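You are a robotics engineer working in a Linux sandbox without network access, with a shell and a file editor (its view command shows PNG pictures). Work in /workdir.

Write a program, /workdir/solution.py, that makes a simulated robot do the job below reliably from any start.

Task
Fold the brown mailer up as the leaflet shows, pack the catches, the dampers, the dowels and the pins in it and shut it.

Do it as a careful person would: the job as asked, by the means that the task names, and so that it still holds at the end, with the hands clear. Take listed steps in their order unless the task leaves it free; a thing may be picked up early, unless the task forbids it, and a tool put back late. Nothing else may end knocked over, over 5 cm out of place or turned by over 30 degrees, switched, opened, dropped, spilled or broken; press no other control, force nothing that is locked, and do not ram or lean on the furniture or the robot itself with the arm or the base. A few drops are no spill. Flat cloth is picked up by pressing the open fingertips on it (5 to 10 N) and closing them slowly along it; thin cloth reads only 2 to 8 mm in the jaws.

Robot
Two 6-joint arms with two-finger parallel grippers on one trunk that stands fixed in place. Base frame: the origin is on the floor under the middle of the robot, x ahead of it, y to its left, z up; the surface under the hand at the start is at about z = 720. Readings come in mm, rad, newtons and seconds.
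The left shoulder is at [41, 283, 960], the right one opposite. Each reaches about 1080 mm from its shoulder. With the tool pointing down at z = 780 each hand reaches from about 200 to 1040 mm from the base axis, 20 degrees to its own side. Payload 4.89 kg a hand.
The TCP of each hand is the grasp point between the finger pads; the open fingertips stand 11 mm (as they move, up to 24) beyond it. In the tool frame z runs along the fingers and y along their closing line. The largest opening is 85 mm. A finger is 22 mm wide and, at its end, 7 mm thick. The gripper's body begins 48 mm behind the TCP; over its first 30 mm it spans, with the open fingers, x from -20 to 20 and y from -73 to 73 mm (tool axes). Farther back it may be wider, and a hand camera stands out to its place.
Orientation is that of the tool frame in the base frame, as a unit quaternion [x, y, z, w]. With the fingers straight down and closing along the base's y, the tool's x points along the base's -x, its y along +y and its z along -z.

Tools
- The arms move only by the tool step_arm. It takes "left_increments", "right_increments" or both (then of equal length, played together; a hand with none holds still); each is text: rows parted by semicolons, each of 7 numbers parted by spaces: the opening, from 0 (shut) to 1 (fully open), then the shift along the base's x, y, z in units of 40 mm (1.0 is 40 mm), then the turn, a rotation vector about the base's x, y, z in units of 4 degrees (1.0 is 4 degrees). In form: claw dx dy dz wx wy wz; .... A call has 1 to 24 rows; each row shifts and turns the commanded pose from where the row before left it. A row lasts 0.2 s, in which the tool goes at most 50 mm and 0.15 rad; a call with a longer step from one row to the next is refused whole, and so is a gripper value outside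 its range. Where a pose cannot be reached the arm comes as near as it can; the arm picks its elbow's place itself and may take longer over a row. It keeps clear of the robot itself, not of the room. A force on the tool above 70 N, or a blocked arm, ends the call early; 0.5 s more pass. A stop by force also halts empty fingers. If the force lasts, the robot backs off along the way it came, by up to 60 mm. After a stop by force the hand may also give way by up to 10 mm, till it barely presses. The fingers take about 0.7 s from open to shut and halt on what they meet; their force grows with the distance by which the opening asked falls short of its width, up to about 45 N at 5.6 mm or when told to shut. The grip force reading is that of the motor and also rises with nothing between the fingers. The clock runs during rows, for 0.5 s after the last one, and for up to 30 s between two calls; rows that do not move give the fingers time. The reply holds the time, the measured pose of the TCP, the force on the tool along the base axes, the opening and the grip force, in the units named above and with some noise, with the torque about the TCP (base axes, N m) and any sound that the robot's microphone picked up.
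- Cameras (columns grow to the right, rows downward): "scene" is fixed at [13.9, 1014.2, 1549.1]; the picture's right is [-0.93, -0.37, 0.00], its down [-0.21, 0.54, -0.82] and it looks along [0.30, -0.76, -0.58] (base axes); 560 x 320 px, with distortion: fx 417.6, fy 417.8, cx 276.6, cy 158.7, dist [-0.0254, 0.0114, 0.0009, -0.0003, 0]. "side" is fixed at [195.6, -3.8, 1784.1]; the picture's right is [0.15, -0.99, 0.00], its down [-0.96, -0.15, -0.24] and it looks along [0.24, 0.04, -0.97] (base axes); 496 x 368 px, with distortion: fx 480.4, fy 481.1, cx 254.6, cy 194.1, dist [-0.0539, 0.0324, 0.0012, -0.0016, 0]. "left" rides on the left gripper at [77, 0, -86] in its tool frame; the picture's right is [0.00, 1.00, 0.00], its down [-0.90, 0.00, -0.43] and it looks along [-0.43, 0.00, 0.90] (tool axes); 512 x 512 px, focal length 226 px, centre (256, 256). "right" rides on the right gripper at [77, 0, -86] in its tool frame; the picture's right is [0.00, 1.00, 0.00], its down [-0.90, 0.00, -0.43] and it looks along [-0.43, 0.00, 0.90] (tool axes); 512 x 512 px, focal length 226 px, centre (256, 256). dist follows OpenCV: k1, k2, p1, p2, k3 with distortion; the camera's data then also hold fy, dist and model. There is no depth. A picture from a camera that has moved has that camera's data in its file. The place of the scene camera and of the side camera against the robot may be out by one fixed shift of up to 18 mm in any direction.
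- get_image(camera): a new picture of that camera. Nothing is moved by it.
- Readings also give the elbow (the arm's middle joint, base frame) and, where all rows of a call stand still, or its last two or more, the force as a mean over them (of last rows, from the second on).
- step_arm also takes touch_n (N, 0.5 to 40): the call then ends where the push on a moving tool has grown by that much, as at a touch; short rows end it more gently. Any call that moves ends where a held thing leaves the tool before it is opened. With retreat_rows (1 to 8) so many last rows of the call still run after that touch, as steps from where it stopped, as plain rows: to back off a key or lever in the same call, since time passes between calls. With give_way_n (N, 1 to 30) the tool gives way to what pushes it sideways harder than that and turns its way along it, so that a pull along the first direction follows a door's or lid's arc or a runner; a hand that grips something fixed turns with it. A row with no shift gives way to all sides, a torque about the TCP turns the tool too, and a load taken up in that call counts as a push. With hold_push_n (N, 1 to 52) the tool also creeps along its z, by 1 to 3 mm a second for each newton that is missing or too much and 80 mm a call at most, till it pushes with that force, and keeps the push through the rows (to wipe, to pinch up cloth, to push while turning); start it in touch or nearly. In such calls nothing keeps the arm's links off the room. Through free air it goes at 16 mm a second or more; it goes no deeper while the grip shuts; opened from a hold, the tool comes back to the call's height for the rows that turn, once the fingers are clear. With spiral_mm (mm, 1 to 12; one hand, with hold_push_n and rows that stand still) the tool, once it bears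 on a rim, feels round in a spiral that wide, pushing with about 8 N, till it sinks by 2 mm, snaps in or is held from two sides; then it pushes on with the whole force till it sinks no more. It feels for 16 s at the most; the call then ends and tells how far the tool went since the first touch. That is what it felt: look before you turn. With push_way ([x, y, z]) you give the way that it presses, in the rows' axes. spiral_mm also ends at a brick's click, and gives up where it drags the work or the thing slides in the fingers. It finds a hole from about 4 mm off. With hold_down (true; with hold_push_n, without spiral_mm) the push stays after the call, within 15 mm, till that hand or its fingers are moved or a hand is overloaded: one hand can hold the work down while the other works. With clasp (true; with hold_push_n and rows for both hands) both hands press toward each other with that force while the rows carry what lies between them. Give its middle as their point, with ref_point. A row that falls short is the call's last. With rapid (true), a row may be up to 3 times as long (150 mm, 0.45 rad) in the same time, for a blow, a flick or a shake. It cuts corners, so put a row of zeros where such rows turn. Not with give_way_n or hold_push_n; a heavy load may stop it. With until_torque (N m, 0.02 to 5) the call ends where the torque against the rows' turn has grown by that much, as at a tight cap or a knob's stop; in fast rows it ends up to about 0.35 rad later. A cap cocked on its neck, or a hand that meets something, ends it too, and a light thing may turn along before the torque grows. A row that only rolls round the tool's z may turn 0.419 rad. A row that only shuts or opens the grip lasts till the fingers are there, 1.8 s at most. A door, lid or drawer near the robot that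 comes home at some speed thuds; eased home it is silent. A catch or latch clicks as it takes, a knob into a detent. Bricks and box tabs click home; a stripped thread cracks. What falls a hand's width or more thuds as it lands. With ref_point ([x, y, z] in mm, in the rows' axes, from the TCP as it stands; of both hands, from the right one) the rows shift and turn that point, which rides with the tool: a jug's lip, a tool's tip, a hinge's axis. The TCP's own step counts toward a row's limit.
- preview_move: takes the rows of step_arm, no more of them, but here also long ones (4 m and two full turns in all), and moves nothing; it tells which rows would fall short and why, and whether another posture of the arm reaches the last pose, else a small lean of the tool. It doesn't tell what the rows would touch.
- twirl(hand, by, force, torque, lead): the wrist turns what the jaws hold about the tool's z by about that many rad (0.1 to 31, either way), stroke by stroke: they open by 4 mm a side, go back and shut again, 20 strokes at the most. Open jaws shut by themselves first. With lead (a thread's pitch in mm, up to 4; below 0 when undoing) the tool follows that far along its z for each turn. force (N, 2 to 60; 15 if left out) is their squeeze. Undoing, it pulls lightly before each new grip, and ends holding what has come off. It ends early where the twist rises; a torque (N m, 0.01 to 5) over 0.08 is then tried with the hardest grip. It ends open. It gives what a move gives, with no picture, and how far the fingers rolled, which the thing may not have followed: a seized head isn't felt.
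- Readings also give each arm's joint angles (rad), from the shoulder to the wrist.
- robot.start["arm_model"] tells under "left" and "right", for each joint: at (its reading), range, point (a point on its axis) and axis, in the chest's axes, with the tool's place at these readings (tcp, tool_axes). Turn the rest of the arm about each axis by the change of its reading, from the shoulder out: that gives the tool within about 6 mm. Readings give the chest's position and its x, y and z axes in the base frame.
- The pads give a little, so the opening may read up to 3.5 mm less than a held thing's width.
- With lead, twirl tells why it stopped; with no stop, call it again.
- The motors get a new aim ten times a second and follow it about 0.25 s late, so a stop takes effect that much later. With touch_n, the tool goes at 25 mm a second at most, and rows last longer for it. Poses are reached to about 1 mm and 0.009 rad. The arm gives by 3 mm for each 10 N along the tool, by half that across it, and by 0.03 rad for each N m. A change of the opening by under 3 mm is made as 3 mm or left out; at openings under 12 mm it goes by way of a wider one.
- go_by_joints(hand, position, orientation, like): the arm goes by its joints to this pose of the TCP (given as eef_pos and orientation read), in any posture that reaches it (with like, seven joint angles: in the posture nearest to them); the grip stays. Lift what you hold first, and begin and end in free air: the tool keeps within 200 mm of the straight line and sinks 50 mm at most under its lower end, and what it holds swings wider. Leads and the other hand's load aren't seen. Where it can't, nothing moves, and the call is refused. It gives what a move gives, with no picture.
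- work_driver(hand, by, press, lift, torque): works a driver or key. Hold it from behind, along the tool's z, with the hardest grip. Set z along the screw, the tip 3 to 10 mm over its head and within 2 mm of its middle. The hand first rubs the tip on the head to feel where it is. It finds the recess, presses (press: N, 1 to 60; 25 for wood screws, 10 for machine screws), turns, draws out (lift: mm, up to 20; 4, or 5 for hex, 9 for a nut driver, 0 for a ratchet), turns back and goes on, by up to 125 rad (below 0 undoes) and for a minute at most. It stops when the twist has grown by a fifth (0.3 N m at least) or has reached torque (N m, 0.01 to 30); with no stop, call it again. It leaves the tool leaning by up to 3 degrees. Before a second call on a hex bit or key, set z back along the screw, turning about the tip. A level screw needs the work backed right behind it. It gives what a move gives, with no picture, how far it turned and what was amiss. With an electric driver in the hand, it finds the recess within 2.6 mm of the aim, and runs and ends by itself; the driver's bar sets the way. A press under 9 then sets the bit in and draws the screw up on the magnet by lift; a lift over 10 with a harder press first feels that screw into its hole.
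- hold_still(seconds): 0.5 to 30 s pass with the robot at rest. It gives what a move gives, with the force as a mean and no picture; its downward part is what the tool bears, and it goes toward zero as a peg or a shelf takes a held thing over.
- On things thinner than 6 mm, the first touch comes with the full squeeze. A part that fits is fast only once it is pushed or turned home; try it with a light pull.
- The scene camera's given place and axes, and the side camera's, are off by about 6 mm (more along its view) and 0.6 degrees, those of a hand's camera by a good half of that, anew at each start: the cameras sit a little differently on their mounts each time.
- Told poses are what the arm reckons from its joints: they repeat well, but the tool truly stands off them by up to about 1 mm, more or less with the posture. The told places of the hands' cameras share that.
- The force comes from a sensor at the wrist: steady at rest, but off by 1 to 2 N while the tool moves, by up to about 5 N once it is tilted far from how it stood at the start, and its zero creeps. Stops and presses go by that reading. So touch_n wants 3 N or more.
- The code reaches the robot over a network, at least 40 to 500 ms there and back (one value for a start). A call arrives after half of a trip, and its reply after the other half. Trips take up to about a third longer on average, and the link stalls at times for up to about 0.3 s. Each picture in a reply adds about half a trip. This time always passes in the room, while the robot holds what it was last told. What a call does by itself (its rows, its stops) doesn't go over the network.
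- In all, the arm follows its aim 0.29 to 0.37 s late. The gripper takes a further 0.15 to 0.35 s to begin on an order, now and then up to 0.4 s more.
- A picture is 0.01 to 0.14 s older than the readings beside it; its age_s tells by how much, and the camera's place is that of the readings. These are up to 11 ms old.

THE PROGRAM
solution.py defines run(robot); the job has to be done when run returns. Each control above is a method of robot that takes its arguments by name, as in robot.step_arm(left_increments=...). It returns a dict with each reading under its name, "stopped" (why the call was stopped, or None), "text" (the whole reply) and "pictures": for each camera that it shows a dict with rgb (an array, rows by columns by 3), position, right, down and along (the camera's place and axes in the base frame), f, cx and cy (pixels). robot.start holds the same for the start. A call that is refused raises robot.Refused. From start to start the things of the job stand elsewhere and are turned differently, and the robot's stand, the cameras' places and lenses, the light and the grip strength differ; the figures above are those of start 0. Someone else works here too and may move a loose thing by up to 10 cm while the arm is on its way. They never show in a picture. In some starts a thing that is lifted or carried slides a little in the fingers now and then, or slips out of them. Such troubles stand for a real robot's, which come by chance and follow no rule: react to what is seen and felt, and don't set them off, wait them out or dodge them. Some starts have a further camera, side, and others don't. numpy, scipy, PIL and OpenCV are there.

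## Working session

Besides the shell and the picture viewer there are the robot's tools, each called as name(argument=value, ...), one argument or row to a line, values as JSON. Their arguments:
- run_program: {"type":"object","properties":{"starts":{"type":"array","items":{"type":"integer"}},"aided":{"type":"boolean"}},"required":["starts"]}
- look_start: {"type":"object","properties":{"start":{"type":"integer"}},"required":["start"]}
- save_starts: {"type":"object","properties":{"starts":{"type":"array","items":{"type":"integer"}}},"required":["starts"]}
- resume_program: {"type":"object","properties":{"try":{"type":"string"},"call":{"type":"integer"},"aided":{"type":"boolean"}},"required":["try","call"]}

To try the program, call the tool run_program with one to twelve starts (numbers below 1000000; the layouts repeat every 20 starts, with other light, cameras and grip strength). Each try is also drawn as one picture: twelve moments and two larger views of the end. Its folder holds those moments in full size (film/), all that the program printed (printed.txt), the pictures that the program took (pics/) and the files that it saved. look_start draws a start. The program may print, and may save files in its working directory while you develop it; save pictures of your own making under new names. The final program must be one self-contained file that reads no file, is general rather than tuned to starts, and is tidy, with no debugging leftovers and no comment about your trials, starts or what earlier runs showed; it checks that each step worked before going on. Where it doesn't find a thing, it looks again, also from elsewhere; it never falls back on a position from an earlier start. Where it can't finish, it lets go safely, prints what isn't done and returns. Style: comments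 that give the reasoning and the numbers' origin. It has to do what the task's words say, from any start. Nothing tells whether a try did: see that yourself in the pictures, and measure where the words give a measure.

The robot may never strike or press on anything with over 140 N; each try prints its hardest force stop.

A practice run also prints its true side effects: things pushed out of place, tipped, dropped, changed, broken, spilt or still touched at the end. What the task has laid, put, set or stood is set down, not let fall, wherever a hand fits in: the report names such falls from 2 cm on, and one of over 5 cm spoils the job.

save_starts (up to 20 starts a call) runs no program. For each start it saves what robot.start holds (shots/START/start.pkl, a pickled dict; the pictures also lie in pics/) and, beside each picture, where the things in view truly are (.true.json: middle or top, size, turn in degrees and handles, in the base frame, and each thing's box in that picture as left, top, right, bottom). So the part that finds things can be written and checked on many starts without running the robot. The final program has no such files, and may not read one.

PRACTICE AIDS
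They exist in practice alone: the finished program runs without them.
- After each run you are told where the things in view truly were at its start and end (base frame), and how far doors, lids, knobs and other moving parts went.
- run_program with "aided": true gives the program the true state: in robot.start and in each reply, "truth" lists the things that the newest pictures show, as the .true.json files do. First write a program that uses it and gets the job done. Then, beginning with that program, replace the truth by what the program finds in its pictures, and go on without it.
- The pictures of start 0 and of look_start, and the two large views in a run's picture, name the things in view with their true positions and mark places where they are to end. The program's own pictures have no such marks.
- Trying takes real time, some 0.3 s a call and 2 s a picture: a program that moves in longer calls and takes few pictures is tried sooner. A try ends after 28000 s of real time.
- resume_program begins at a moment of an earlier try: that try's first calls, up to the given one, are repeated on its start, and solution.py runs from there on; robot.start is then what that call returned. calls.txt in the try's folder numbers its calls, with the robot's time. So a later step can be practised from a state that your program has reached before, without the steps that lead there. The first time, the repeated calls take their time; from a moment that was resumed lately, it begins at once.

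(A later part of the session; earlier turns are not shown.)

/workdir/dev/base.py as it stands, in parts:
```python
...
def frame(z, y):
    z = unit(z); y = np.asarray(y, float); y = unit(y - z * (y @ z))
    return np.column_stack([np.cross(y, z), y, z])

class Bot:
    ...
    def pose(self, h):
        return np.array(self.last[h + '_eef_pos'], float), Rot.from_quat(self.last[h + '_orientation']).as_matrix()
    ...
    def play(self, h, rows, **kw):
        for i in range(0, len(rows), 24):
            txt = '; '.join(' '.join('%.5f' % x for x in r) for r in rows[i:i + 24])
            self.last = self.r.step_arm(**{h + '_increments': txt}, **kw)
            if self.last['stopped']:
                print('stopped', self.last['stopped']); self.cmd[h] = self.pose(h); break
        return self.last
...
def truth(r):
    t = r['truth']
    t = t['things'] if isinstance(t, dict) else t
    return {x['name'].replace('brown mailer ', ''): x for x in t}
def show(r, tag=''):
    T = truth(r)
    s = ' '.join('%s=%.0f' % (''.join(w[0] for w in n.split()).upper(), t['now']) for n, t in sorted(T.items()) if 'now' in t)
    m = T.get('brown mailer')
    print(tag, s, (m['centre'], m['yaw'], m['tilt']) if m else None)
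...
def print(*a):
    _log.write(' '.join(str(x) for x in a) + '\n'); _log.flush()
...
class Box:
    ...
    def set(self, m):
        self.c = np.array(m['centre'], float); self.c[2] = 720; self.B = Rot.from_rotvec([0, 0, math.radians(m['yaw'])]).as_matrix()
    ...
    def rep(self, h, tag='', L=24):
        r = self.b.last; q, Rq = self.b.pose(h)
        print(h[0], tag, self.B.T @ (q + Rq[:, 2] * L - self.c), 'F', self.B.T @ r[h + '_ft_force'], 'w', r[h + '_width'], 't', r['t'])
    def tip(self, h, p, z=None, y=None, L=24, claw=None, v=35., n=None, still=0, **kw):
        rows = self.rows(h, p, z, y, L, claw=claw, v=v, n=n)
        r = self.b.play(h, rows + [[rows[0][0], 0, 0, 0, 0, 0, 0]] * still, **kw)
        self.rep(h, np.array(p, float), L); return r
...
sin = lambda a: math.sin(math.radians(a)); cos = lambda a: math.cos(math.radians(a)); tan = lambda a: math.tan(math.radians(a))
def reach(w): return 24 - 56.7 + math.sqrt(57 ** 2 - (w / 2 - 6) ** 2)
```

run_program(
  starts=[1],
  aided=true,
)

```text
start 1: the program ran to its end; ended at 124 s after 52 calls; force stops 0; side effects: wr box is still touched; wr box back is still touched; picture: runs/012_start1/film.png
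truly, at the start (base frame, mm): brown mailer middle [507.0, -3.0, 721.0], turned -88.0 degrees; catches middle [620.0, 397.0, 729.0], turned 134.0 degrees; brown mailer inside top [511.0, -3.0, 723.0], turned -88.0 degrees; dampers middle [739.0, 194.0, 729.0], turned -147.0 degrees; dowels middle [759.0, -211.0, 729.0], turned 106.0 degrees; pins middle [666.0, -372.0, 729.0], turned 55.0 degrees; brown mailer right inner wall middle [512.0, -190.0, 721.0], turned to 0.0 degrees (shut 90.0, open 0.0); brown mailer right back ear middle [591.0, -119.0, 721.0], turned to 0.0 degrees (shut 90.0, open 0.0); brown mailer right wall top middle [512.0, -159.0, 721.0], turned to 0.0 degrees (shut 90.0, open 0.0); brown mailer right lid wing middle [672.0, -105.0, 721.0], turned to 0.0 degrees (shut 90.0, open 0.0); brown mailer right outer wall middle [511.0, -129.0, 721.0], turned to -0.0 degrees (shut 90.0, open 0.0); brown mailer right front ear middle [430.0, -123.0, 721.0], turned to -0.0 degrees (shut 90.0, open 0.0); brown mailer back wall middle [589.0, 0.0, 721.0], turned to -0.0 degrees (shut 90.0, open 0.0); brown mailer left inner wall middle [501.0, 184.0, 721.0], turned to 0.0 degrees (shut 90.0, open 0.0); brown mailer lid middle [668.0, 2.0, 721.0], turned to -0.0 degrees (shut 90.0, open 0.0); brown mailer left back ear middle [584.0, 118.0, 721.0], turned to 0.0 degrees (shut 90.0, open 0.0)
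truly, at the end (base frame, mm): brown mailer middle [508.0, -3.0, 721.0], turned -88.0 degrees; catches middle [620.0, 397.0, 729.0], turned 134.0 degrees; brown mailer inside top [512.0, -3.0, 723.0], turned -88.0 degrees; dampers middle [739.0, 194.0, 729.0], turned -147.0 degrees; dowels middle [759.0, -211.0, 729.0], turned 106.0 degrees; pins middle [666.0, -372.0, 729.0], turned 55.0 degrees; brown mailer front wall middle [427.0, -6.0, 722.0], turned to 0.7 degrees (shut 90.0, open 0.0); brown mailer left back ear middle [584.0, 119.0, 722.0], turned to 0.1 degrees (shut 90.0, open 0.0); brown mailer back wall middle [590.0, 0.0, 721.0], turned to 0.0 degrees (shut 90.0, open 0.0); brown mailer left outer wall middle [504.0, 123.0, 722.0], turned to 0.1 degrees (shut 90.0, open 0.0); brown mailer right front ear middle [433.0, -124.0, 722.0], turned to -0.0 degrees (shut 90.0, open 0.0); brown mailer left wall top middle [503.0, 154.0, 722.0], turned to -0.0 degrees (shut 90.0, open 0.0); brown mailer left lid wing middle [667.0, 110.0, 722.0], turned to 0.1 degrees (shut 90.0, open 0.0); brown mailer lid middle [670.0, 3.0, 721.0], turned to 0.0 degrees (shut 90.0, open 0.0); brown mailer left inner wall middle [502.0, 184.0, 722.0], turned to -0.0 degrees (shut 90.0, open 0.0); brown mailer left front ear middle [424.0, 113.0, 722.0], turned to 0.0 degrees (shut 90.0, open 0.0)
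truly, parts that move: brown mailer right inner wall turns from 90 (shut) to 0 (open) degrees: 0 at the start, 0 to 0 on the way, 0 at the end; brown mailer right back ear turns from 90 (shut) to 0 (open) degrees: 0 at the start, 0 to 0 on the way, 0 at the end; brown mailer right wall top turns from 90 (shut) to 0 (open) degrees: 0 at the start, 0 to 0 on the way, -0 at the end; brown mailer right lid wing turns from 90 (shut) to 0 (open) degrees: 0 at the start, 0 to 0 on the way, 0 at the end; brown mailer right outer wall turns from 90 (shut) to 0 (open) degrees: -0 at the start, -0 to 0.2 on the way, 0.1 at the end; brown mailer right front ear turns from 90 (shut) to 0 (open) degrees: -0 at the start, -0 to -0 on the way, -0 at the end; brown mailer back wall turns from 90 (shut) to 0 (open) degrees: -0 at the start, -0 to -0 on the way, 0 at the end; brown mailer left inner wall turns from 90 (shut) to 0 (open) degrees: 0 at the start, 0 to 0 on the way, -0 at the end
```

```bash
cd /workdir; cat $(ls -d runs/* | tail -1)/log.txt | sed -E 's/ [A-Z]+=-?0\b//g' | tail -n +7
```

```text
r -115.0 [  35.4 -119.1    0.4] F [  2.5 -10.2   3.1] w 0.0 t 19.0
r [  35.  -114.2    9.9] [  35.4 -114.7    9.6] F [-0.1 -0.3  0.1] w 0.0 t 21.0
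10 FW=1 ([508.0, -3.0, 721.0], -88.0, 0)
r [  35. -112.   19.] [  35.  -112.4   18.9] F [-0.  -0.2 -0.5] w 0.0 t 23.3
20 FW=1 ([508.0, -3.0, 721.0], -88.0, 0)
r [  35.  -108.3   27.5] [  35.2 -108.6   27.1] F [-0.1 -0.3 -0.5] w 0.0 t 25.7
30 FW=1 ([508.0, -3.0, 721.0], -88.0, 0)
r [  35.  -103.3   35.2] [  35.2 -103.2   35.5] F [-0.5  0.  -0.2] w 0.0 t 28.0
40 FW=1 ([508.0, -3.0, 721.0], -88.0, 0)
r [ 35.  -97.1  41.9] [ 35.3 -97.4  41.8] F [-0.1 -0.4 -0.2] w 0.0 t 30.3
50 FW=1 ([508.0, -3.0, 721.0], -88.0, 0)
r [  35. -125.   42.] [  35.2 -125.    41.9] F [-0.4  0.4 -0.4] w 0.0 t 32.6
rel FW=1 ([508.0, -3.0, 721.0], -88.0, 0)
r [  35. -125.    8.] [  35.7 -125.4    7.5] F [-0.2  0.2  0. ] w 0.0 t 34.6
r [ 35.  -85.2   8. ] [ 35.3 -84.8   7.9] F [-0.2 -0.2  0.2] w 0.0 t 38.0
held 70 FW=1 ([508.0, -3.0, 721.0], -88.0, 0)
r [  35. -125.    8.] [  35.3 -125.2    7.8] F [-0.2  0.8 -0.3] w 0.0 t 40.5
rel FW=1 ([508.0, -3.0, 721.0], -88.0, 0)
r [  35. -125.   30.] [  35.7 -125.4   29.9] F [-0.2  0.1 -0.5] w 0.0 t 42.3
r [ 35.  -66.4  30. ] [ 35.4 -65.9  29.8] F [ 0.2 -0.3 -0.3] w 0.0 t 46.7
held 90 FW=1 ([508.0, -3.0, 721.0], -88.0, 0)
r [  35. -125.   30.] [  35.6 -125.5   30.3] F [0.  0.4 0. ] w 0.0 t 49.6
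rel FW=1 ([508.0, -3.0, 721.0], -88.0, 0)
20s FW=1 ([508.0, -3.0, 721.0], -88.0, 0)
r [  35. -125.   35.] [  35.7 -125.9   34.9] F [-0.3 -0.1 -0.5] w 0.0 t 72.0
r [ 35.  -54.2  35. ] [ 35.4 -54.7  34.7] F [-0.1 -0.1  0.1] w 0.0 t 77.0
held 110 FW=1 ([508.0, -3.0, 721.0], -88.0, 0)
r [  35. -125.   35.] [  35.  -125.4   35. ] F [-0.2  0.5 -0.3] w 0.0 t 80.4
rel FW=1 ([508.0, -3.0, 721.0], -88.0, 0)
r [  35. -125.   25.] [  35.1 -125.2   24.9] F [-0.4  0.3 -0.1] w 0.0 t 81.9
r [ 35.  -46.9  25. ] [ 35.5 -47.2  24.7] F [ 0.   0.  -0.1] w 0.0 t 87.3
held 130 FW=1 ([508.0, -3.0, 721.0], -88.0, 0)
r [  35. -125.   25.] [  35.  -125.4   24.7] F [-0.1  0.7 -0.3] w 0.0 t 90.7
rel FW=1 ([508.0, -3.0, 721.0], -88.0, 0)
20s FW=1 ([508.0, -3.0, 721.0], -88.0, 0)
r [  35. -125.   20.] [  35.  -126.    19.7] F [ 0.2 -0.1  0.1] w 0.0 t 113.1
r [ 35.  -35.4  20. ] [ 35.1 -36.1  20. ] F [-0.2 -0.3 -0.3] w 0.0 t 120.2
held 150 FW=1 ([508.0, -3.0, 721.0], -88.0, 0)
r [  35. -125.   20.] [  36.  -125.6   19.7] F [0.4 0.5 0. ] w 0.0 t 123.7
rel FW=1 ([508.0, -3.0, 721.0], -88.0, 0)
```

```bash
cd /workdir; cat > dev/e3.py <<'EOF'
def run(robot):
    b = Bot(robot); X = Box(b, truth(robot.start)['brown mailer']); tip = X.tip
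    pic = lambda tag='': show(robot.get_image(camera='right'), tag)
    zl = [0.6, 0, -1]; Lh = reach(60)
    tip('left', [-50, 30, 60], zl, [0, -1, 0], claw=60/85, L=Lh)
    tip('right', [35, -100, 80], [0, 0, -1], [-1, 0, 0], claw=0)
    tip('left', [-50, 30, 10], L=Lh); tip('left', [-50, 30, 4], L=Lh, v=1, still=2)
    tip('left', [-50, 70, 4], L=Lh, v=5, still=2)
    r = robot.get_image(camera='right'); show(r); X.set(truth(r)['brown mailer'])
    r = b.play('left', [[60/85,0,0,0,0,0,0]]*8, hold_push_n=35, hold_down=True, push_way=[0,0,-1]); X.rep('left', L=Lh)
    for name, tilt, w, F, v in [('inner', 5, 60, 6, 1), ('inner', 5, 60, 6, 4), ('inner', 12, 60, 6, 1), ('inner', 12, 60, 6, 4), ('inner', 20, 60, 6, 4), ('inner', 30, 60, 6, 4),
                             ('narrow', 0, 0, 8, 1), ('narrow', 0, 0, 8, 4)]:
        print('---', name, tilt, F, v)
        L = reach(w)
        R = frame(X.B @ [0, sin(tilt), -cos(tilt)], X.B @ ([0, -1, 0] if name == 'inner' else [-1, 0, 0]))
        off = np.array([0, w / 2, L]) if name == 'inner' else np.array([-11, 0, L])
        def go(p, v=35, still=0):
            rows = b.rows('right', X.c + X.B @ np.array(p, float) - R @ off, R, claw=w / 85, v=v)
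            r = b.play('right', rows + [[w / 85, 0, 0, 0, 0, 0, 0]] * still)
            q, Rq = b.pose('right')
            return X.B.T @ (q + Rq @ off - X.c), X.B.T @ r['right_ft_force']
        go([35, -120, 20], still=4); q, f0 = go([35, -120, 4], still=2)
        q, f = go([35, -120, -1.5], v=1, still=2); print('table', q, f - f0)
        z0 = q[2] + 0.3
        q, f = go([35, -112, z0], v=2, still=2); print('near', q, f - f0)
        for y in np.arange(-108, -95, 1.):
            q, f = go([35, y, z0], still=2)
            if (f - f0)[1] < -F: break
        print('edge', y, q, f - f0)
        for h in [6, 12]:
            q, f = go([35, y + 55 - math.sqrt(55 ** 2 - h * h), z0 + h], still=2, v=v); print(h, q, f - f0)
        pic()
        go([35, -120, 12]); go([35, -120, 20])
EOF
cat dev/base.py dev/e3.py > solution.py
```

```text
(no output)
```

run_program(
  starts=[1],
  aided=true,
)

```text
start 1: the program ran to its end; ended at 255 s after 163 calls; force stops 0; side effects: wr box is still touched; wr box back is still touched; picture: runs/013_start1/film.png
truly, at the start (base frame, mm): brown mailer middle [507.0, -3.0, 721.0], turned -88.0 degrees; catches middle [620.0, 397.0, 729.0], turned 134.0 degrees; brown mailer inside top [511.0, -3.0, 723.0], turned -88.0 degrees; dampers middle [739.0, 194.0, 729.0], turned -147.0 degrees; dowels middle [759.0, -211.0, 729.0], turned 106.0 degrees; pins middle [666.0, -372.0, 729.0], turned 55.0 degrees; brown mailer right inner wall middle [512.0, -190.0, 721.0], turned to 0.0 degrees (shut 90.0, open 0.0); brown mailer right back ear middle [591.0, -119.0, 721.0], turned to 0.0 degrees (shut 90.0, open 0.0); brown mailer right wall top middle [512.0, -159.0, 721.0], turned to 0.0 degrees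 (shut 90.0, open 0.0); brown mailer right lid wing middle [672.0, -105.0, 721.0], turned to 0.0 degrees (shut 90.0, open 0.0); brown mailer right outer wall middle [511.0, -129.0, 721.0], turned to -0.0 degrees (shut 90.0, open 0.0); brown mailer right front ear middle [430.0, -123.0, 721.0], turned to -0.0 degrees (shut 90.0, open 0.0); brown mailer back wall middle [589.0, 0.0, 721.0], turned to -0.0 degrees (shut 90.0, open 0.0); brown mailer left inner wall middle [501.0, 184.0, 721.0], turned to 0.0 degrees (shut 90.0, open 0.0); brown mailer lid middle [668.0, 2.0, 721.0], turned to -0.0 degrees (shut 90.0, open 0.0); brown mailer left back ear middle [584.0, 118.0, 721.0], turned to 0.0 degrees (shut 90.0, open 0.0)
truly, at the end (base frame, mm): brown mailer middle [535.0, -3.0, 721.0], turned -89.0 degrees; catches middle [620.0, 397.0, 729.0], turned 134.0 degrees; brown mailer inside top [539.0, -3.0, 723.0], turned -89.0 degrees; dampers middle [739.0, 194.0, 729.0], turned -147.0 degrees; dowels middle [759.0, -211.0, 729.0], turned 106.0 degrees; pins middle [666.0, -372.0, 729.0], turned 55.0 degrees; brown mailer left back ear middle [613.0, 117.0, 722.0], turned to 0.2 degrees (shut 90.0, open 0.0); brown mailer front wall middle [454.0, -4.0, 722.0], turned to 0.6 degrees (shut 90.0, open 0.0); brown mailer back wall middle [617.0, -2.0, 721.0], turned to 0.0 degrees (shut 90.0, open 0.0); brown mailer left outer wall middle [533.0, 123.0, 722.0], turned to 0.1 degrees (shut 90.0, open 0.0); brown mailer left wall top middle [533.0, 154.0, 722.0], turned to -0.0 degrees (shut 90.0, open 0.0); brown mailer right front ear middle [457.0, -123.0, 722.0], turned to -0.0 degrees (shut 90.0, open 0.0); brown mailer left lid wing middle [696.0, 106.0, 722.0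], turned to 0.1 degrees (shut 90.0, open 0.0); brown mailer left inner wall middle [532.0, 184.0, 722.0], turned to -0.0 degrees (shut 90.0, open 0.0); brown mailer lid middle [696.0, -1.0, 721.0], turned to 0.0 degrees (shut 90.0, open 0.0); brown mailer left front ear middle [453.0, 114.0, 722.0], turned to 0.0 degrees (shut 90.0, open 0.0)
truly, parts that move: brown mailer right inner wall turns from 90 (shut) to 0 (open) degrees: 0 at the start, 0 to 0 on the way, 0 at the end; brown mailer right back ear turns from 90 (shut) to 0 (open) degrees: 0 at the start, 0 to 0 on the way, 0 at the end; brown mailer right wall top turns from 90 (shut) to 0 (open) degrees: 0 at the start, 0 to 0 on the way, 0 at the end; brown mailer right lid wing turns from 90 (shut) to 0 (open) degrees: 0 at the start, 0 to 0 on the way, 0 at the end; brown mailer right outer wall turns from 90 (shut) to 0 (open) degrees: -0 at the start, -0 to 0.2 on the way, 0.1 at the end; brown mailer right front ear turns from 90 (shut) to 0 (open) degrees: -0 at the start, -0 to -0 on the way, -0 at the end; brown mailer back wall turns from 90 (shut) to 0 (open) degrees: -0 at the start, -0 to -0 on the way, 0 at the end; brown mailer left inner wall turns from 90 (shut) to 0 (open) degrees: 0 at the start, 0 to 0 on the way, -0 at the end
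```

```bash
cd /workdir; cat $(ls -d runs/* | tail -1)/log.txt | sed -E 's/ [A-Z]+=-?0\b//g' | tail -n +4
```

```text
l [-50.  30.   4.] [-50.   30.5   8.1] F [-0.2 -1.  10.6] w 60.8 t 10.2
l [-50.  70.   4.] [-50.   69.4   8.3] F [ 0.2 -3.3 10.4] w 58.8 t 13.0
 ([531.0, -3.0, 721.0], -90.0, 0)
l  [-52.3  44.3   7.5] F [-0.6 -4.5 35.1] w 60.4 t 15.8
--- inner 5 6 1
table [  35.  -119.9    0.2] [0.2 0.5 3.8]
near [  34.3 -111.5    0.6] [-0.4  0.2  0.2]
edge -96.0 [ 34.4 -96.    2.9] [-0.  -2.2  4.2]
6 [ 34.6 -96.    6.4] [-0.4  0.5 -0.5]
12 [ 34.2 -94.4  12.4] [-0.2  0.6 -0.1]
 ([532.0, -3.0, 721.0], -90.0, 0)
--- inner 5 6 4
table [  34.5 -120.     0. ] [ 0.2 -1.6  4.8]
near [  34.4 -111.7    0.5] [-0.1 -0.3 -0.4]
edge -96.0 [ 34.6 -96.1   2.7] [-0.  -2.3  4.1]
6 [ 34.4 -95.    6.9] [ 0.1  0.1 -0.4]
12 [ 34.4 -94.7  13.3] [-0.2  0.3 -0.3]
 ([532.0, -3.0, 721.0], -90.0, 0)
--- inner 12 6 1
table [  34.5 -119.7    0.8] [ 0.2 -2.1  4.3]
near [  34.6 -111.5    1.5] [ 0.4 -0.2 -0.5]
edge -96.0 [ 34.6 -97.1   3.3] [-0.6 -4.7  4.4]
6 [ 35.1 -95.6   7.4] [ 0.3  0.3 -0.5]
12 [ 34.5 -94.4  13.2] [ 0.   0.3 -0.6]
 ([532.0, -3.0, 721.0], -90.0, 0)
--- inner 12 6 4
table [  34.3 -120.3    0.7] [-0.1 -0.3  4. ]
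near [  35.1 -111.9    1.4] [ 0.1 -0.1 -0.2]
edge -103.0 [  35.3 -104.8    1.2] [ 1.4 -7.5 -0.2]
6 [  35.5 -104.4    7.1] [ 1.4 -5.6 -2.1]
12 [  35.5 -103.6   11.5] [ 1.  -6.7 -2.9]
 FW=11 ([533.0, -3.0, 721.0], -90.0, 0)
--- inner 20 6 4
table [  34.3 -120.4    1.1] [-1.1 -2.4  5.8]
near [  34.6 -111.7    1.9] [ 0.1 -0.7 -0.2]
edge -96.0 [ 33.8 -96.6   3.6] [-0.1 -4.9  7. ]
6 [ 34.3 -95.    6.7] [-0.  -0.7 -0.5]
12 [ 34.8 -94.2  13. ] [-0.1 -0.2 -1.1]
 ([534.0, -3.0, 721.0], -90.0, 0)
--- inner 30 6 4
table [  34.2 -120.3    0.6] [ 0.4 -3.4  5.1]
near [  34.5 -112.3    2.5] [ 0.4 -2.6  4.1]
edge -96.0 [ 34.1 -97.1   3.4] [ 1.1 -5.2  6.4]
6 [ 35.1 -94.3   6.6] [ 0.3 -0.3 -0.6]
12 [ 34.9 -93.7  12.8] [ 0.2 -0.1 -0.5]
 ([534.0, -3.0, 721.0], -90.0, 0)
--- narrow 0 8 1
table [  34.7 -119.7   -0.3] [ 1.3 -0.9  2.3]
near [  35.  -111.6    0.3] [ 0.8 -0.3 -0.3]
edge -103.0 [  34.8 -105.3   -0. ] [ 2.  -8.4  0.4]
6 [  35.2 -104.7    4.3] [ 1.4 -7.1 -2.2]
12 [  34.4 -101.2   12. ] [ 0.6  0.3 -1. ]
 FW=1 ([535.0, -3.0, 721.0], -89.0, 0)
--- narrow 0 8 4
table [  34.4 -119.7   -0.1] [ 0.6 -3.2  4.9]
near [  34.2 -111.5    0.8] [ 0.7 -0.8 -0.8]
edge -102.0 [  34.9 -104.5   -0. ] [ 1.5 -8.7  0.9]
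6 [  35.1 -104.1    4.5] [ 1.3 -6.6 -2.5]
12 [ 34.9 -99.8  11.8] [ 0.2 -0.4 -0.7]
 FW=1 ([535.0, -3.0, 721.0], -89.0, 0)
```

```bash
cd /workdir; python3 - <<'EOF'
s=open('dev/e3.py').read()
s=s.replace("[-50, 70, 4]","[-50, 48, 4]")
a=s.index("    for name, tilt, w, F, v in"); 
s=s[:a]+'''    for name, tilt, w, F, v in [('inner', 6, 60, 10, 2), ('inner', 12, 60, 10, 2), ('inner', 12, 60, 16, 2), ('inner', 20, 60, 16, 2), ('inner', 30, 60, 16, 2),
                             ('narrow', 0, 0, 16, 2), ('narrow', -4, 0, 16, 2), ('narrow', 0, 0, 22, 2)]:
        print('---', name, tilt, F, v)
        X.set(truth(robot.get_image(camera='right'))['brown mailer'])
        L = reach(w)
        R = frame(X.B @ [0, sin(tilt), -cos(tilt)], X.B @ ([0, -1, 0] if name == 'inner' else [-1, 0, 0]))
        off = np.array([0, w / 2, L]) if name == 'inner' else np.array([-11, 0, L])
        def go(p, v=35, still=0):
            rows = b.rows('right', X.c + X.B @ np.array(p, float) - R @ off, R, claw=w / 85, v=v)
            r = b.play('right', rows + [[w / 85, 0, 0, 0, 0, 0, 0]] * still)
            q, Rq = b.pose('right')
            return X.B.T @ (q + Rq @ off - X.c), X.B.T @ r['right_ft_force']
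        go([35, -114, 20], still=4); q, f0 = go([35, -114, 4], still=2)
        q, f = go([35, -114, -1.5], v=1, still=2); print('table', q, f - f0)
        z0 = q[2] - 1.5; zt = q[2]
        for y in np.arange(-107, -90, 2.):
            q, f = go([35, y, z0], still=2, v=2)
            if (f - f0)[1] < -F: break
        print('edge', y, q, f - f0)
        for h in [4, 8, 12]:
            q, f = go([35, y + 55 - math.sqrt(55 ** 2 - h * h), zt + h], still=2, v=v); print(h, q, f - f0)
        pic()
        go([35, -120, 12]); go([35, -120, 20])
'''
open('dev/e3.py','w').write(s)
EOF
cat dev/base.py dev/e3.py > solution.py
```

```text
(no output)
```

run_program(
  starts=[1],
  aided=true,
)

```text
start 1: the program ran to its end; ended at 226 s after 148 calls; force stops 1, the hardest at 70 N; side effects: wr box is still touched; picture: runs/014_start1/film.png
truly, at the start (base frame, mm): brown mailer middle [507.0, -3.0, 721.0], turned -88.0 degrees; catches middle [620.0, 397.0, 729.0], turned 134.0 degrees; brown mailer inside top [511.0, -3.0, 723.0], turned -88.0 degrees; dampers middle [739.0, 194.0, 729.0], turned -147.0 degrees; dowels middle [759.0, -211.0, 729.0], turned 106.0 degrees; pins middle [666.0, -372.0, 729.0], turned 55.0 degrees; brown mailer right inner wall middle [512.0, -190.0, 721.0], turned to 0.0 degrees (shut 90.0, open 0.0); brown mailer right back ear middle [591.0, -119.0, 721.0], turned to 0.0 degrees (shut 90.0, open 0.0); brown mailer right wall top middle [512.0, -159.0, 721.0], turned to 0.0 degrees (shut 90.0, open 0.0); brown mailer right lid wing middle [672.0, -105.0, 721.0], turned to 0.0 degrees (shut 90.0, open 0.0); brown mailer right outer wall middle [511.0, -129.0, 721.0], turned to -0.0 degrees (shut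 90.0, open 0.0); brown mailer right front ear middle [430.0, -123.0, 721.0], turned to -0.0 degrees (shut 90.0, open 0.0); brown mailer back wall middle [589.0, 0.0, 721.0], turned to -0.0 degrees (shut 90.0, open 0.0); brown mailer left inner wall middle [501.0, 184.0, 721.0], turned to 0.0 degrees (shut 90.0, open 0.0); brown mailer lid middle [668.0, 2.0, 721.0], turned to -0.0 degrees (shut 90.0, open 0.0); brown mailer left back ear middle [584.0, 118.0, 721.0], turned to 0.0 degrees (shut 90.0, open 0.0)
truly, at the end (base frame, mm): brown mailer middle [586.0, 20.0, 721.0], turned -65.0 degrees; catches middle [620.0, 397.0, 729.0], turned 134.0 degrees; brown mailer inside top [590.0, 21.0, 723.0], turned -65.0 degrees; dampers middle [755.0, 221.0, 729.0], turned -142.0 degrees; dowels middle [759.0, -211.0, 729.0], turned 106.0 degrees; pins middle [666.0, -372.0, 729.0], turned 55.0 degrees; brown mailer left outer wall middle [533.0, 134.0, 722.0], turned to 0.1 degrees (shut 90.0, open 0.0); brown mailer front wall middle [512.0, -14.0, 722.0], turned to 1.0 degrees (shut 90.0, open 0.0); brown mailer left front ear middle [464.0, 94.0, 722.0], turned to 0.0 degrees (shut 90.0, open 0.0); brown mailer back wall middle [660.0, 54.0, 721.0], turned to 0.0 degrees (shut 90.0, open 0.0); brown mailer left wall top middle [520.0, 162.0, 722.0], turned to -0.0 degrees (shut 90.0, open 0.0); brown mailer left back ear middle [609.0, 161.0, 722.0], turned to 1.0 degrees (shut 90.0, open 0.0); brown mailer right front ear middle [563.0, -121.0, 722.0], turned to 0.0 degrees (shut 90.0, open 0.0); brown mailer left inner wall middle [507.0, 190.0, 722.0], turned to -0.0 degrees (shut 90.0, open 0.0); brown mailer right outer wall middle [639.0, -95.0, 722.0], turned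 to 0.0 degrees (shut 90.0, open 0.0); brown mailer lid middle [733.0, 88.0, 722.0], turned to 0.0 degrees (shut 90.0, open 0.0)
truly, parts that move: brown mailer right inner wall turns from 90 (shut) to 0 (open) degrees: 0 at the start, 0 to 0 on the way, 0 at the end; brown mailer right back ear turns from 90 (shut) to 0 (open) degrees: 0 at the start, 0 to 0 on the way, 0 at the end; brown mailer right wall top turns from 90 (shut) to 0 (open) degrees: 0 at the start, 0 to 0 on the way, -0 at the end; brown mailer right lid wing turns from 90 (shut) to 0 (open) degrees: 0 at the start, 0 to 0 on the way, 0 at the end; brown mailer right outer wall turns from 90 (shut) to 0 (open) degrees: -0 at the start, -0 to 0.5 on the way, 0 at the end; brown mailer right front ear turns from 90 (shut) to 0 (open) degrees: -0 at the start, -0 to -0 on the way, 0 at the end; brown mailer back wall turns from 90 (shut) to 0 (open) degrees: -0 at the start, -0 to -0 on the way, 0 at the end; brown mailer left inner wall turns from 90 (shut) to 0 (open) degrees: 0 at the start, 0 to 0 on the way, -0 at the end
```

```bash
cd /workdir; cat $(ls -d runs/* | tail -1)/log.txt | sed -E 's/ [A-Z]+=-?0\b//g' | tail -n +4
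```

```text
l [-50.  30.   4.] [-50.   30.5   8.1] F [-0.  -1.2 10.4] w 60.8 t 10.2
l [-50.  48.   4.] [-50.3  49.3   7.9] F [-0.7  0.2  9.6] w 60.8 t 13.0
 ([517.0, -3.0, 721.0], -89.0, 0)
l  [-51.3  38.3   7.3] F [-1.1 -1.7 35.7] w 61.9 t 15.8
--- inner 6 10 2
table [  34.2 -114.     0.4] [0.9 0.4 4.1]
edge -101.0 [  35.1 -104.9   -0.1] [  1.9 -11.7   4.4]
4 [  35.8 -104.1    3. ] [ 0.9 -9.  -0.9]
8 [  35.9 -103.6    6.6] [ 2.4 -9.8 -1.6]
12 [  35.8 -102.8   10.6] [ 2.4 -9.1 -2.3]
 FW=11 ([520.0, -3.0, 721.0], -88.0, 0)
--- inner 12 10 2
table [  34.1 -113.6    0.7] [-1.7 -1.1  6.1]
edge -103.0 [  34.8 -106.9    0.6] [  1.1 -10.9   3.9]
4 [  35.  -106.3    3.4] [ 0.3 -7.4 -1.1]
8 [  35.5 -106.1    6.9] [ 0.1 -6.8 -1.6]
12 [  35.6 -105.3   10.6] [ 1.9 -8.2 -2.6]
 FW=10 ([521.0, -3.0, 721.0], -88.0, 0)
--- inner 12 16 2
table [  34.9 -114.2    0.4] [ 2.2 -0.5  5.4]
stopped stopped in row 4 (left hand): the force on the tool passed its limit at 70 N (the readings are from after the stop); the commanded pose is now the measured one
edge -91.0 [ 34.9 -94.    0.8] [ 1.7 -6.   7.2]
4 [ 34.7 -90.8   4.3] [-0.3  0.6 -0.6]
8 [ 34.8 -90.9   7.6] [-0.3 -0.1 -0.5]
12 [ 34.8 -89.4  11.7] [-0.4  0.4 -0.6]
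 FW=1 LBE=1 ([535.0, -1.0, 721.0], -83.0, 0)
--- inner 20 16 2
table [  34.8 -115.3    0.7] [ 2.6 -3.1  7.2]
edge -91.0 [ 35.3 -93.3   1.2] [ 0.7 -5.8  8. ]
4 [ 35.2 -91.4   4.1] [ 0.1 -0.2 -0.5]
8 [ 34.5 -90.8   8.4] [ 0.2  0.1 -0.6]
12 [ 35.2 -90.4  12.3] [-0.  -0.1 -0.3]
 LBE=1 ([548.0, 2.0, 721.0], -79.0, 0)
--- inner 30 16 2
table [  35.  -115.4    0.1] [-0.  -2.7  4.7]
edge -91.0 [ 35.  -91.8  -0.7] [-0.6 -2.   2.8]
4 [ 35.  -91.3   4.1] [0.5 0.9 0.8]
8 [ 35.8 -90.9   7.7] [-0.2 -0.1 -1. ]
12 [ 35.4 -90.1  11.5] [ 0.4  0.4 -0.6]
 LBE=1 ([549.0, 3.0, 721.0], -78.0, 0)
--- narrow 0 16 2
table [  35.5 -115.1   -0.1] [ 0.6 -0.2  5.4]
edge -91.0 [ 35.9 -93.4  -0.1] [-0.2 -5.7  6.6]
4 [ 35.7 -91.7   3.1] [-0.3 -0.4 -0.6]
8 [ 35.6 -91.2   7.4] [ 0.   0.2 -0.9]
12 [ 35.6 -91.4  10.6] [-0.5  0.  -0.4]
 FW=1 LBE=1 ([562.0, 7.0, 721.0], -73.0, 0)
--- narrow -4 16 2
table [  36.  -115.3    0.1] [ 0.3 -1.   5.3]
edge -91.0 [ 35.9 -93.2   0.1] [ 1.1 -7.1  7.8]
4 [ 36.  -93.2   2.1] [ 1.1 -2.6 -0.6]
8 [ 35.8 -91.5   7.8] [ 0.1 -0.  -0.3]
12 [ 35.4 -90.5  11.1] [ 0.   0.  -0.4]
 FW=1 LBE=1 ([575.0, 13.0, 721.0], -70.0, 0)
--- narrow 0 22 2
table [  35.5 -114.9   -0.2] [ 0.6 -1.2  4.7]
edge -91.0 [ 36.2 -94.   -0.2] [ 1.3 -6.7  5.8]
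4 [ 36.  -93.3   2.3] [ 1.1 -2.8 -1.6]
8 [ 36.3 -91.8   7.2] [ 0.2 -0.3 -0.7]
12 [ 35.9 -90.8  11.5] [ 0.2 -0.2 -1.2]
 FW=1 LBE=1 ([586.0, 20.0, 721.0], -65.0, 0)
```

```bash
cd /workdir
cat > dev/e3.py <<'EOF'
def run(robot):
    b = Bot(robot); X = Box(b, truth(robot.start)['brown mailer']); tip = X.tip
    pic = lambda tag='': show(robot.get_image(camera='right'), tag)
    def sync():
        r = robot.get_image(camera='left'); show(r); X.set(truth(r)['brown mailer'])
    for w, z, yy, d in [(0, [0,0,-1], [0,-1,0], 20), (80, [0,0,-1], [1,0,0], -20), (80, [0,0,-1], [0,-1,0], 20)]:
        L = reach(w)
        tip('left', [0, 0, 30], z, yy, claw=w/85, L=L, still=4); tip('left', [0, 0, 5], L=L); tip('left', [0, 0, -1], L=L, v=1, still=2)
        tip('left', [0, d, -1], L=L, v=3, still=2); tip('left', [0, d, 30], L=L); sync()
    zl = [0.6, 0, -1]; Lh = reach(60)
    tip('left', [-50, 45, 60], zl, [0, -1, 0], claw=60/85, L=Lh)
    tip('right', [35, -100, 80], [0, 0, -1], [-1, 0, 0], claw=0)
    tip('left', [-50, 45, 10], L=Lh); tip('left', [-50, 45, -2], L=Lh, v=1, still=2)
    tilt = 8; w = 60; L = reach(w); F = 10
    R = frame(X.B @ [0, sin(tilt), -cos(tilt)], X.B @ [0, -1, 0]); off = np.array([0, w / 2, L])
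    def go(p, v=35, still=0):
        rows = b.rows('right', X.c + X.B @ np.array(p, float) - R @ off, R, claw=w / 85, v=v)
        r = b.play('right', rows + [[w / 85, 0, 0, 0, 0, 0, 0]] * still)
        q, Rq = b.pose('right')
        return X.B.T @ (q + Rq @ off - X.c), X.B.T @ r['right_ft_force']
    go([35, -113, 20], still=4); q, f0 = go([35, -113, 4], still=2)
    q, f = go([35, -113, -1.5], v=1, still=2); print('table', q, f - f0)
    z0 = q[2] - 1.5; zt = q[2]
    for y in np.arange(-108, -90, 1.):
        q, f = go([35, y, z0], still=2, v=1)
        if (f - f0)[1] < -F: break
    print('edge', y, q, f - f0)
    for a in [4, 8, 12, 16, 20, 25, 30, 35, 40, 45, 50, 55, 60]:
        q, f = go([35, y + 55 - 55 * cos(a), zt + 55 * sin(a)], still=3, v=2); print(a, q, f - f0)
        if a % 20 == 0: pic()
    go([35, -125, 48], v=5); pic('rel')
    for th, zc in [(70, 10), (90, 30), (110, 35), (130, 25), (150, 20)]:
        go([35, -125, zc], v=10)
        y = -54 + ((zc - 1.35) * tan(th - 90) - 1.35 / cos(th - 90) if th > 90 else -55 * cos(th) - 1.35)
        q, f = go([35, y, zc], v=4, still=3); print(q, f - f0); pic('held %d' % th)
        go([35, -125, zc], v=10, still=3); pic('rel')
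        if th in (90, 130):
            b.last = robot.hold_still(seconds=20); pic('20s')
EOF
cat dev/base.py dev/e3.py > solution.py
```

```text
(no output)
```

run_program(
  starts=[1],
  aided=true,
)

```text
start 1: the program ran to its end; ended at 208 s after 92 calls; force stops 0; side effects: wr box is still touched; picture: runs/015_start1/film.png
truly, at the start (base frame, mm): brown mailer middle [507.0, -3.0, 721.0], turned -88.0 degrees; catches middle [620.0, 397.0, 729.0], turned 134.0 degrees; brown mailer inside top [511.0, -3.0, 723.0], turned -88.0 degrees; dampers middle [739.0, 194.0, 729.0], turned -147.0 degrees; dowels middle [759.0, -211.0, 729.0], turned 106.0 degrees; pins middle [666.0, -372.0, 729.0], turned 55.0 degrees; brown mailer right inner wall middle [512.0, -190.0, 721.0], turned to 0.0 degrees (shut 90.0, open 0.0); brown mailer right back ear middle [591.0, -119.0, 721.0], turned to 0.0 degrees (shut 90.0, open 0.0); brown mailer right wall top middle [512.0, -159.0, 721.0], turned to 0.0 degrees (shut 90.0, open 0.0); brown mailer right lid wing middle [672.0, -105.0, 721.0], turned to 0.0 degrees (shut 90.0, open 0.0); brown mailer right outer wall middle [511.0, -129.0, 721.0], turned to -0.0 degrees (shut 90.0, open 0.0); brown mailer right front ear middle [430.0, -123.0, 721.0], turned to -0.0 degrees (shut 90.0, open 0.0); brown mailer back wall middle [589.0, 0.0, 721.0], turned to -0.0 degrees (shut 90.0, open 0.0); brown mailer left inner wall middle [501.0, 184.0, 721.0], turned to 0.0 degrees (shut 90.0, open 0.0); brown mailer lid middle [668.0, 2.0, 721.0], turned to -0.0 degrees (shut 90.0, open 0.0); brown mailer left back ear middle [584.0, 118.0, 721.0], turned to 0.0 degrees (shut 90.0, open 0.0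)
truly, at the end (base frame, mm): brown mailer middle [533.0, -8.0, 721.0], turned -86.0 degrees; catches middle [620.0, 397.0, 729.0], turned 134.0 degrees; brown mailer inside top [537.0, -8.0, 723.0], turned -86.0 degrees; dampers middle [739.0, 194.0, 729.0], turned -147.0 degrees; dowels middle [759.0, -211.0, 729.0], turned 106.0 degrees; pins middle [666.0, -372.0, 729.0], turned 55.0 degrees; brown mailer front wall middle [452.0, -13.0, 722.0], turned to 0.4 degrees (shut 90.0, open 0.0); brown mailer left back ear middle [605.0, 116.0, 722.0], turned to 0.0 degrees (shut 90.0, open 0.0); brown mailer left outer wall middle [524.0, 118.0, 721.0], turned to 0.0 degrees (shut 90.0, open 0.0); brown mailer back wall middle [615.0, -2.0, 721.0], turned to 0.0 degrees (shut 90.0, open 0.0); brown mailer left wall top middle [522.0, 149.0, 722.0], turned to -0.0 degrees (shut 90.0, open 0.0); brown mailer right front ear middle [461.0, -131.0, 722.0], turned to -0.0 degrees (shut 90.0, open 0.0); brown mailer left inner wall middle [520.0, 179.0, 722.0], turned to -0.0 degrees (shut 90.0, open 0.0); brown mailer left front ear middle [445.0, 105.0, 722.0], turned to -0.0 degrees (shut 90.0, open 0.0); brown mailer left lid wing middle [688.0, 110.0, 722.0], turned to 0.0 degrees (shut 90.0, open 0.0); brown mailer lid middle [694.0, 3.0, 722.0], turned to -0.0 degrees (shut 90.0, open 0.0)
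truly, parts that move: brown mailer right inner wall turns from 90 (shut) to 0 (open) degrees: 0 at the start, 0 to 0 on the way, 0 at the end; brown mailer right back ear turns from 90 (shut) to 0 (open) degrees: 0 at the start, 0 to 0 on the way, 0 at the end; brown mailer right wall top turns from 90 (shut) to 0 (open) degrees: 0 at the start, 0 to 0 on the way, 0 at the end; brown mailer right lid wing turns from 90 (shut) to 0 (open) degrees: 0 at the start, 0 to 0 on the way, 0 at the end; brown mailer right outer wall turns from 90 (shut) to 0 (open) degrees: -0 at the start, -0 to -0 on the way, -0 at the end; brown mailer right front ear turns from 90 (shut) to 0 (open) degrees: -0 at the start, -0 to -0 on the way, -0 at the end; brown mailer back wall turns from 90 (shut) to 0 (open) degrees: -0 at the start, -0 to -0 on the way, 0 at the end; brown mailer left inner wall turns from 90 (shut) to 0 (open) degrees: 0 at the start, 0 to 0 on the way, -0 at the end
```

```bash
cd /workdir; cat $(ls -d runs/* | tail -1)/log.txt | sed -E 's/ [A-Z]+=-?0\b//g' | grep -v -E '^l \[.* (30|5)\.\] \['
```

```text
l [ 0.  0. -1.] [ 0.7 -0.1  2.6] F [-1.4 -1.5  7.3] w 0.0 t 8.0
l [ 0. 20. -1.] [ 0.5 20.5  2.9] F [-0.3 -2.8  8.5] w 0.0 t 10.6
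 ([517.0, -3.0, 722.0], -88.0, 0)
l [ 0.  0. -1.] [-1.   4.9  4. ] F [0.1 0.6 0.8] w 80.0 t 17.9
l [  0. -20.  -1.] [ -2.8 -13.8   4.3] F [0.1 0.7 0. ] w 80.0 t 20.7
 ([517.0, -3.0, 722.0], -88.0, 0)
l [ 0.  0. -1.] [-1.   5.   4.1] F [0.5 0.7 0.3] w 80.0 t 30.0
l [ 0. 20. -1.] [-0.8 24.6  4.1] F [-0.1  0.3 -0.4] w 80.0 t 32.6
 ([517.0, -3.0, 722.0], -88.0, 0)
l [-50.  45.  60.] [-51.   49.9  65.5] F [ 0.6  0.5 -0.1] w 60.0 t 35.8
r [  35. -100.   80.] [  34.6 -101.    79.6] F [-0.1  0.4  0.1] w 0.0 t 38.8
l [-50.  45.  10.] [-51.1  49.2  16.5] F [-0.1 -2.7  8.6] w 60.8 t 40.0
l [-50.  45.  -2.] [-50.5  49.    3.8] F [ 0.5 -1.5  5.3] w 62.4 t 43.6
table [  35.  -113.7    0.3] [ 0.9 -0.2  4.2]
edge -91.0 [ 35.7 -93.6   0.4] [ 0.  -4.7  6.2]
4 [ 36.1 -91.4   3.8] [ 0.3 -0.5 -0.6]
8 [ 35.9 -91.6   7.2] [ 0.1 -0.5 -0.9]
12 [ 36.  -90.3  11.3] [ 0.1 -0.2 -0.7]
16 [ 35.5 -89.7  14.5] [-0.1 -0.2 -0.5]
20 [ 35.5 -88.3  18.8] [ 0.1 -0.6 -0.8]
 ([533.0, -8.0, 721.0], -86.0, 0)
25 [ 36.3 -86.2  22.9] [ 0.3 -0.7 -0.9]
30 [ 36.7 -84.6  27.3] [-0.  -0.6 -0.8]
35 [ 36.6 -81.7  31.4] [ 0.3 -0.8 -0.6]
40 [ 36.5 -78.8  35.1] [-0.  -0.7 -0.8]
 ([533.0, -8.0, 721.0], -86.0, 0)
45 [ 36.6 -75.1  39.2] [-0.  -0.6 -0.6]
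50 [ 36.7 -72.   42.4] [-0.2 -0.5 -0.6]
55 [ 36.5 -68.2  45.1] [ 0.1 -0.4 -0.4]
60 [ 36.6 -63.8  47.2] [ 0.4 -0.8 -0.7]
 ([533.0, -8.0, 721.0], -86.0, 0)
rel ([533.0, -8.0, 721.0], -86.0, 0)
[ 37.6 -75.    9.4] [ 0.1 -0.8 -0.2]
held 70 ([533.0, -8.0, 721.0], -86.0, 0)
rel ([533.0, -8.0, 721.0], -86.0, 0)
[ 36.8 -55.8  29.8] [ 0.3 -0.8 -0.2]
held 90 ([533.0, -8.0, 721.0], -86.0, 0)
rel ([533.0, -8.0, 721.0], -86.0, 0)
20s ([533.0, -8.0, 721.0], -86.0, 0)
[ 36.9 -44.1  34.9] [ 0.4 -0.7  0.1]
held 110 ([533.0, -8.0, 721.0], -86.0, 0)
rel ([533.0, -8.0, 721.0], -86.0, 0)
[ 37.4 -36.5  24.8] [ 0.1 -0.7 -0.2]
held 130 ([533.0, -8.0, 721.0], -86.0, 0)
rel ([533.0, -8.0, 721.0], -86.0, 0)
20s ([533.0, -8.0, 721.0], -86.0, 0)
[ 37.3 -24.9  19.8] [ 0.2 -0.9 -0.3]
held 150 ([533.0, -8.0, 721.0], -86.0, 0)
rel ([533.0, -8.0, 721.0], -86.0, 0)
```

```bash
cd /workdir
python3 - <<'EOF'
s=open('dev/base.py').read()
s=s.replace("""            if self.last['stopped']:
                print('stopped', self.last['stopped']); self.cmd[h] = self.pose(h); break""",
"""            odd = [l for l in self.last['text'].split('\\n') if not l.startswith(('t:', 'left_', 'right_', 'chest', 'left joints', 'right joints', 'stops so'))]
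            if odd: print('NOTE', odd)
            if self.last['stopped']:
                self.cmd[h] = self.pose(h); break
        p, R = self.pose(h)
        if np.linalg.norm(p - self.cmd[h][0]) > 2.5 and np.linalg.norm(self.last[h + '_ft_force']) < 2.5:
            print('RESYNC', h, p - self.cmd[h][0]); self.cmd[h] = p, R""")
s+='''
class Tool:
    """a point fixed in the tool, moved in box coordinates"""
    def __init__(self, X, h, w, off):
        self.X = X; self.b = X.b; self.h = h; self.w = w; self.off = np.array(off, float); self.f0 = 0
    def rows(self, p, R, v=35, w=0.12):
        X = self.X; Rw = X.B @ R
        return self.b.rows(self.h, X.c + X.B @ np.array(p, float) - Rw @ self.off, Rw, claw=self.w / 85, v=v, w=w)
    def go(self, p, R=None, v=35, still=0, w=0.12, **kw):
        return self.path([(p, R)], v, still, w, **kw)
    def path(self, pts, v=35, still=0, w=0.12, **kw):
        rows = []
        for p, R in pts:
            rows += self.rows(p, self.X.B.T @ self.b.cmd[self.h][1] if R is None else R, v, w)
        self.b.play(self.h, rows + [[self.w / 85, 0, 0, 0, 0, 0, 0]] * still, **kw)
        return self.read()
    def read(self):
        X = self.X; q, Rq = self.b.pose(self.h); r = self.b.last
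        return X.B.T @ (q + Rq @ self.off - X.c), X.B.T @ r.get(self.h + '_mean force', r[self.h + '_ft_force']) - self.f0
'''
open('dev/base.py','w').write(s)
EOF
cat > dev/e3.py <<'EOF'
def run(robot):
    b = Bot(robot); X = Box(b, truth(robot.start)['brown mailer']); tip = X.tip
    pic = lambda tag='': show(robot.get_image(camera='right'), tag)
    zl = [0.6, 0, -1]; Lh = reach(60)
    tip('left', [-20, 45, 60], zl, [0, -1, 0], claw=60/85, L=Lh)
    tip('left', [-20, 45, 10], L=Lh); tip('left', [-20, 45, -2], L=Lh, v=1, still=2)
    w = 50; A = Tool(X, 'right', w, [0, w / 2 + 3, reach(w) - 3])   # centre of the round tip
    Rt = lambda t: frame([0, sin(t), -cos(t)], [0, -1, 0])
    x = 28
    A.go([x, -115, 40], Rt(8), still=4); q, A.f0 = A.go([x, -115, 7], still=2)
    q, f = A.go([x, -115, 1.5], v=1, still=2); print('table', q, f)
    zt = q[2]
    for y in np.arange(-112, -95, 1.):
        q, f = A.go([x, y, zt - 1.5], still=2, v=1)
        if f[1] < -9: break
    print('edge', y, q, f)
    print(*A.go([x, y, zt + 4], v=1, still=2)); pic('up')
    for t in (18, 28, 38):
        print(t, *A.path([([x, y, zt + 4], Rt(k)) for k in range(t - 8, t + 1, 2)], still=2)); pic()
    for dy in (3, 6, 12):
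        print(dy, *A.go([x, y + dy, zt + 3], v=1, still=3)); pic()
    for yy, z in [(-95, 12), (-92, 18), (-86, 25), (-78, 30)]:
        print(*A.go([x, yy, z], v=2, still=3)); pic()
    A.go([x, -125, 12], v=5); pic('rel')
    A.go([x, -125, 12], Rt(8))
    for th, zc in [(70, 12), (90, 30), (110, 35), (130, 25), (150, 20)]:
        A.go([x, -125, zc], v=10)
        y = -54 + (zc - 1.35) * tan(th - 90) - 4.35 / cos(th - 90)
        print(*A.go([x, y, zc], v=4, still=3)); pic('held %d' % th)
        A.go([x, -125, zc], v=10, still=3); pic('rel')
        if th in (90,):
            b.last = robot.hold_still(seconds=20); pic('20s')
EOF
cat dev/base.py dev/e3.py > solution.py
```

```text
(no output)
```

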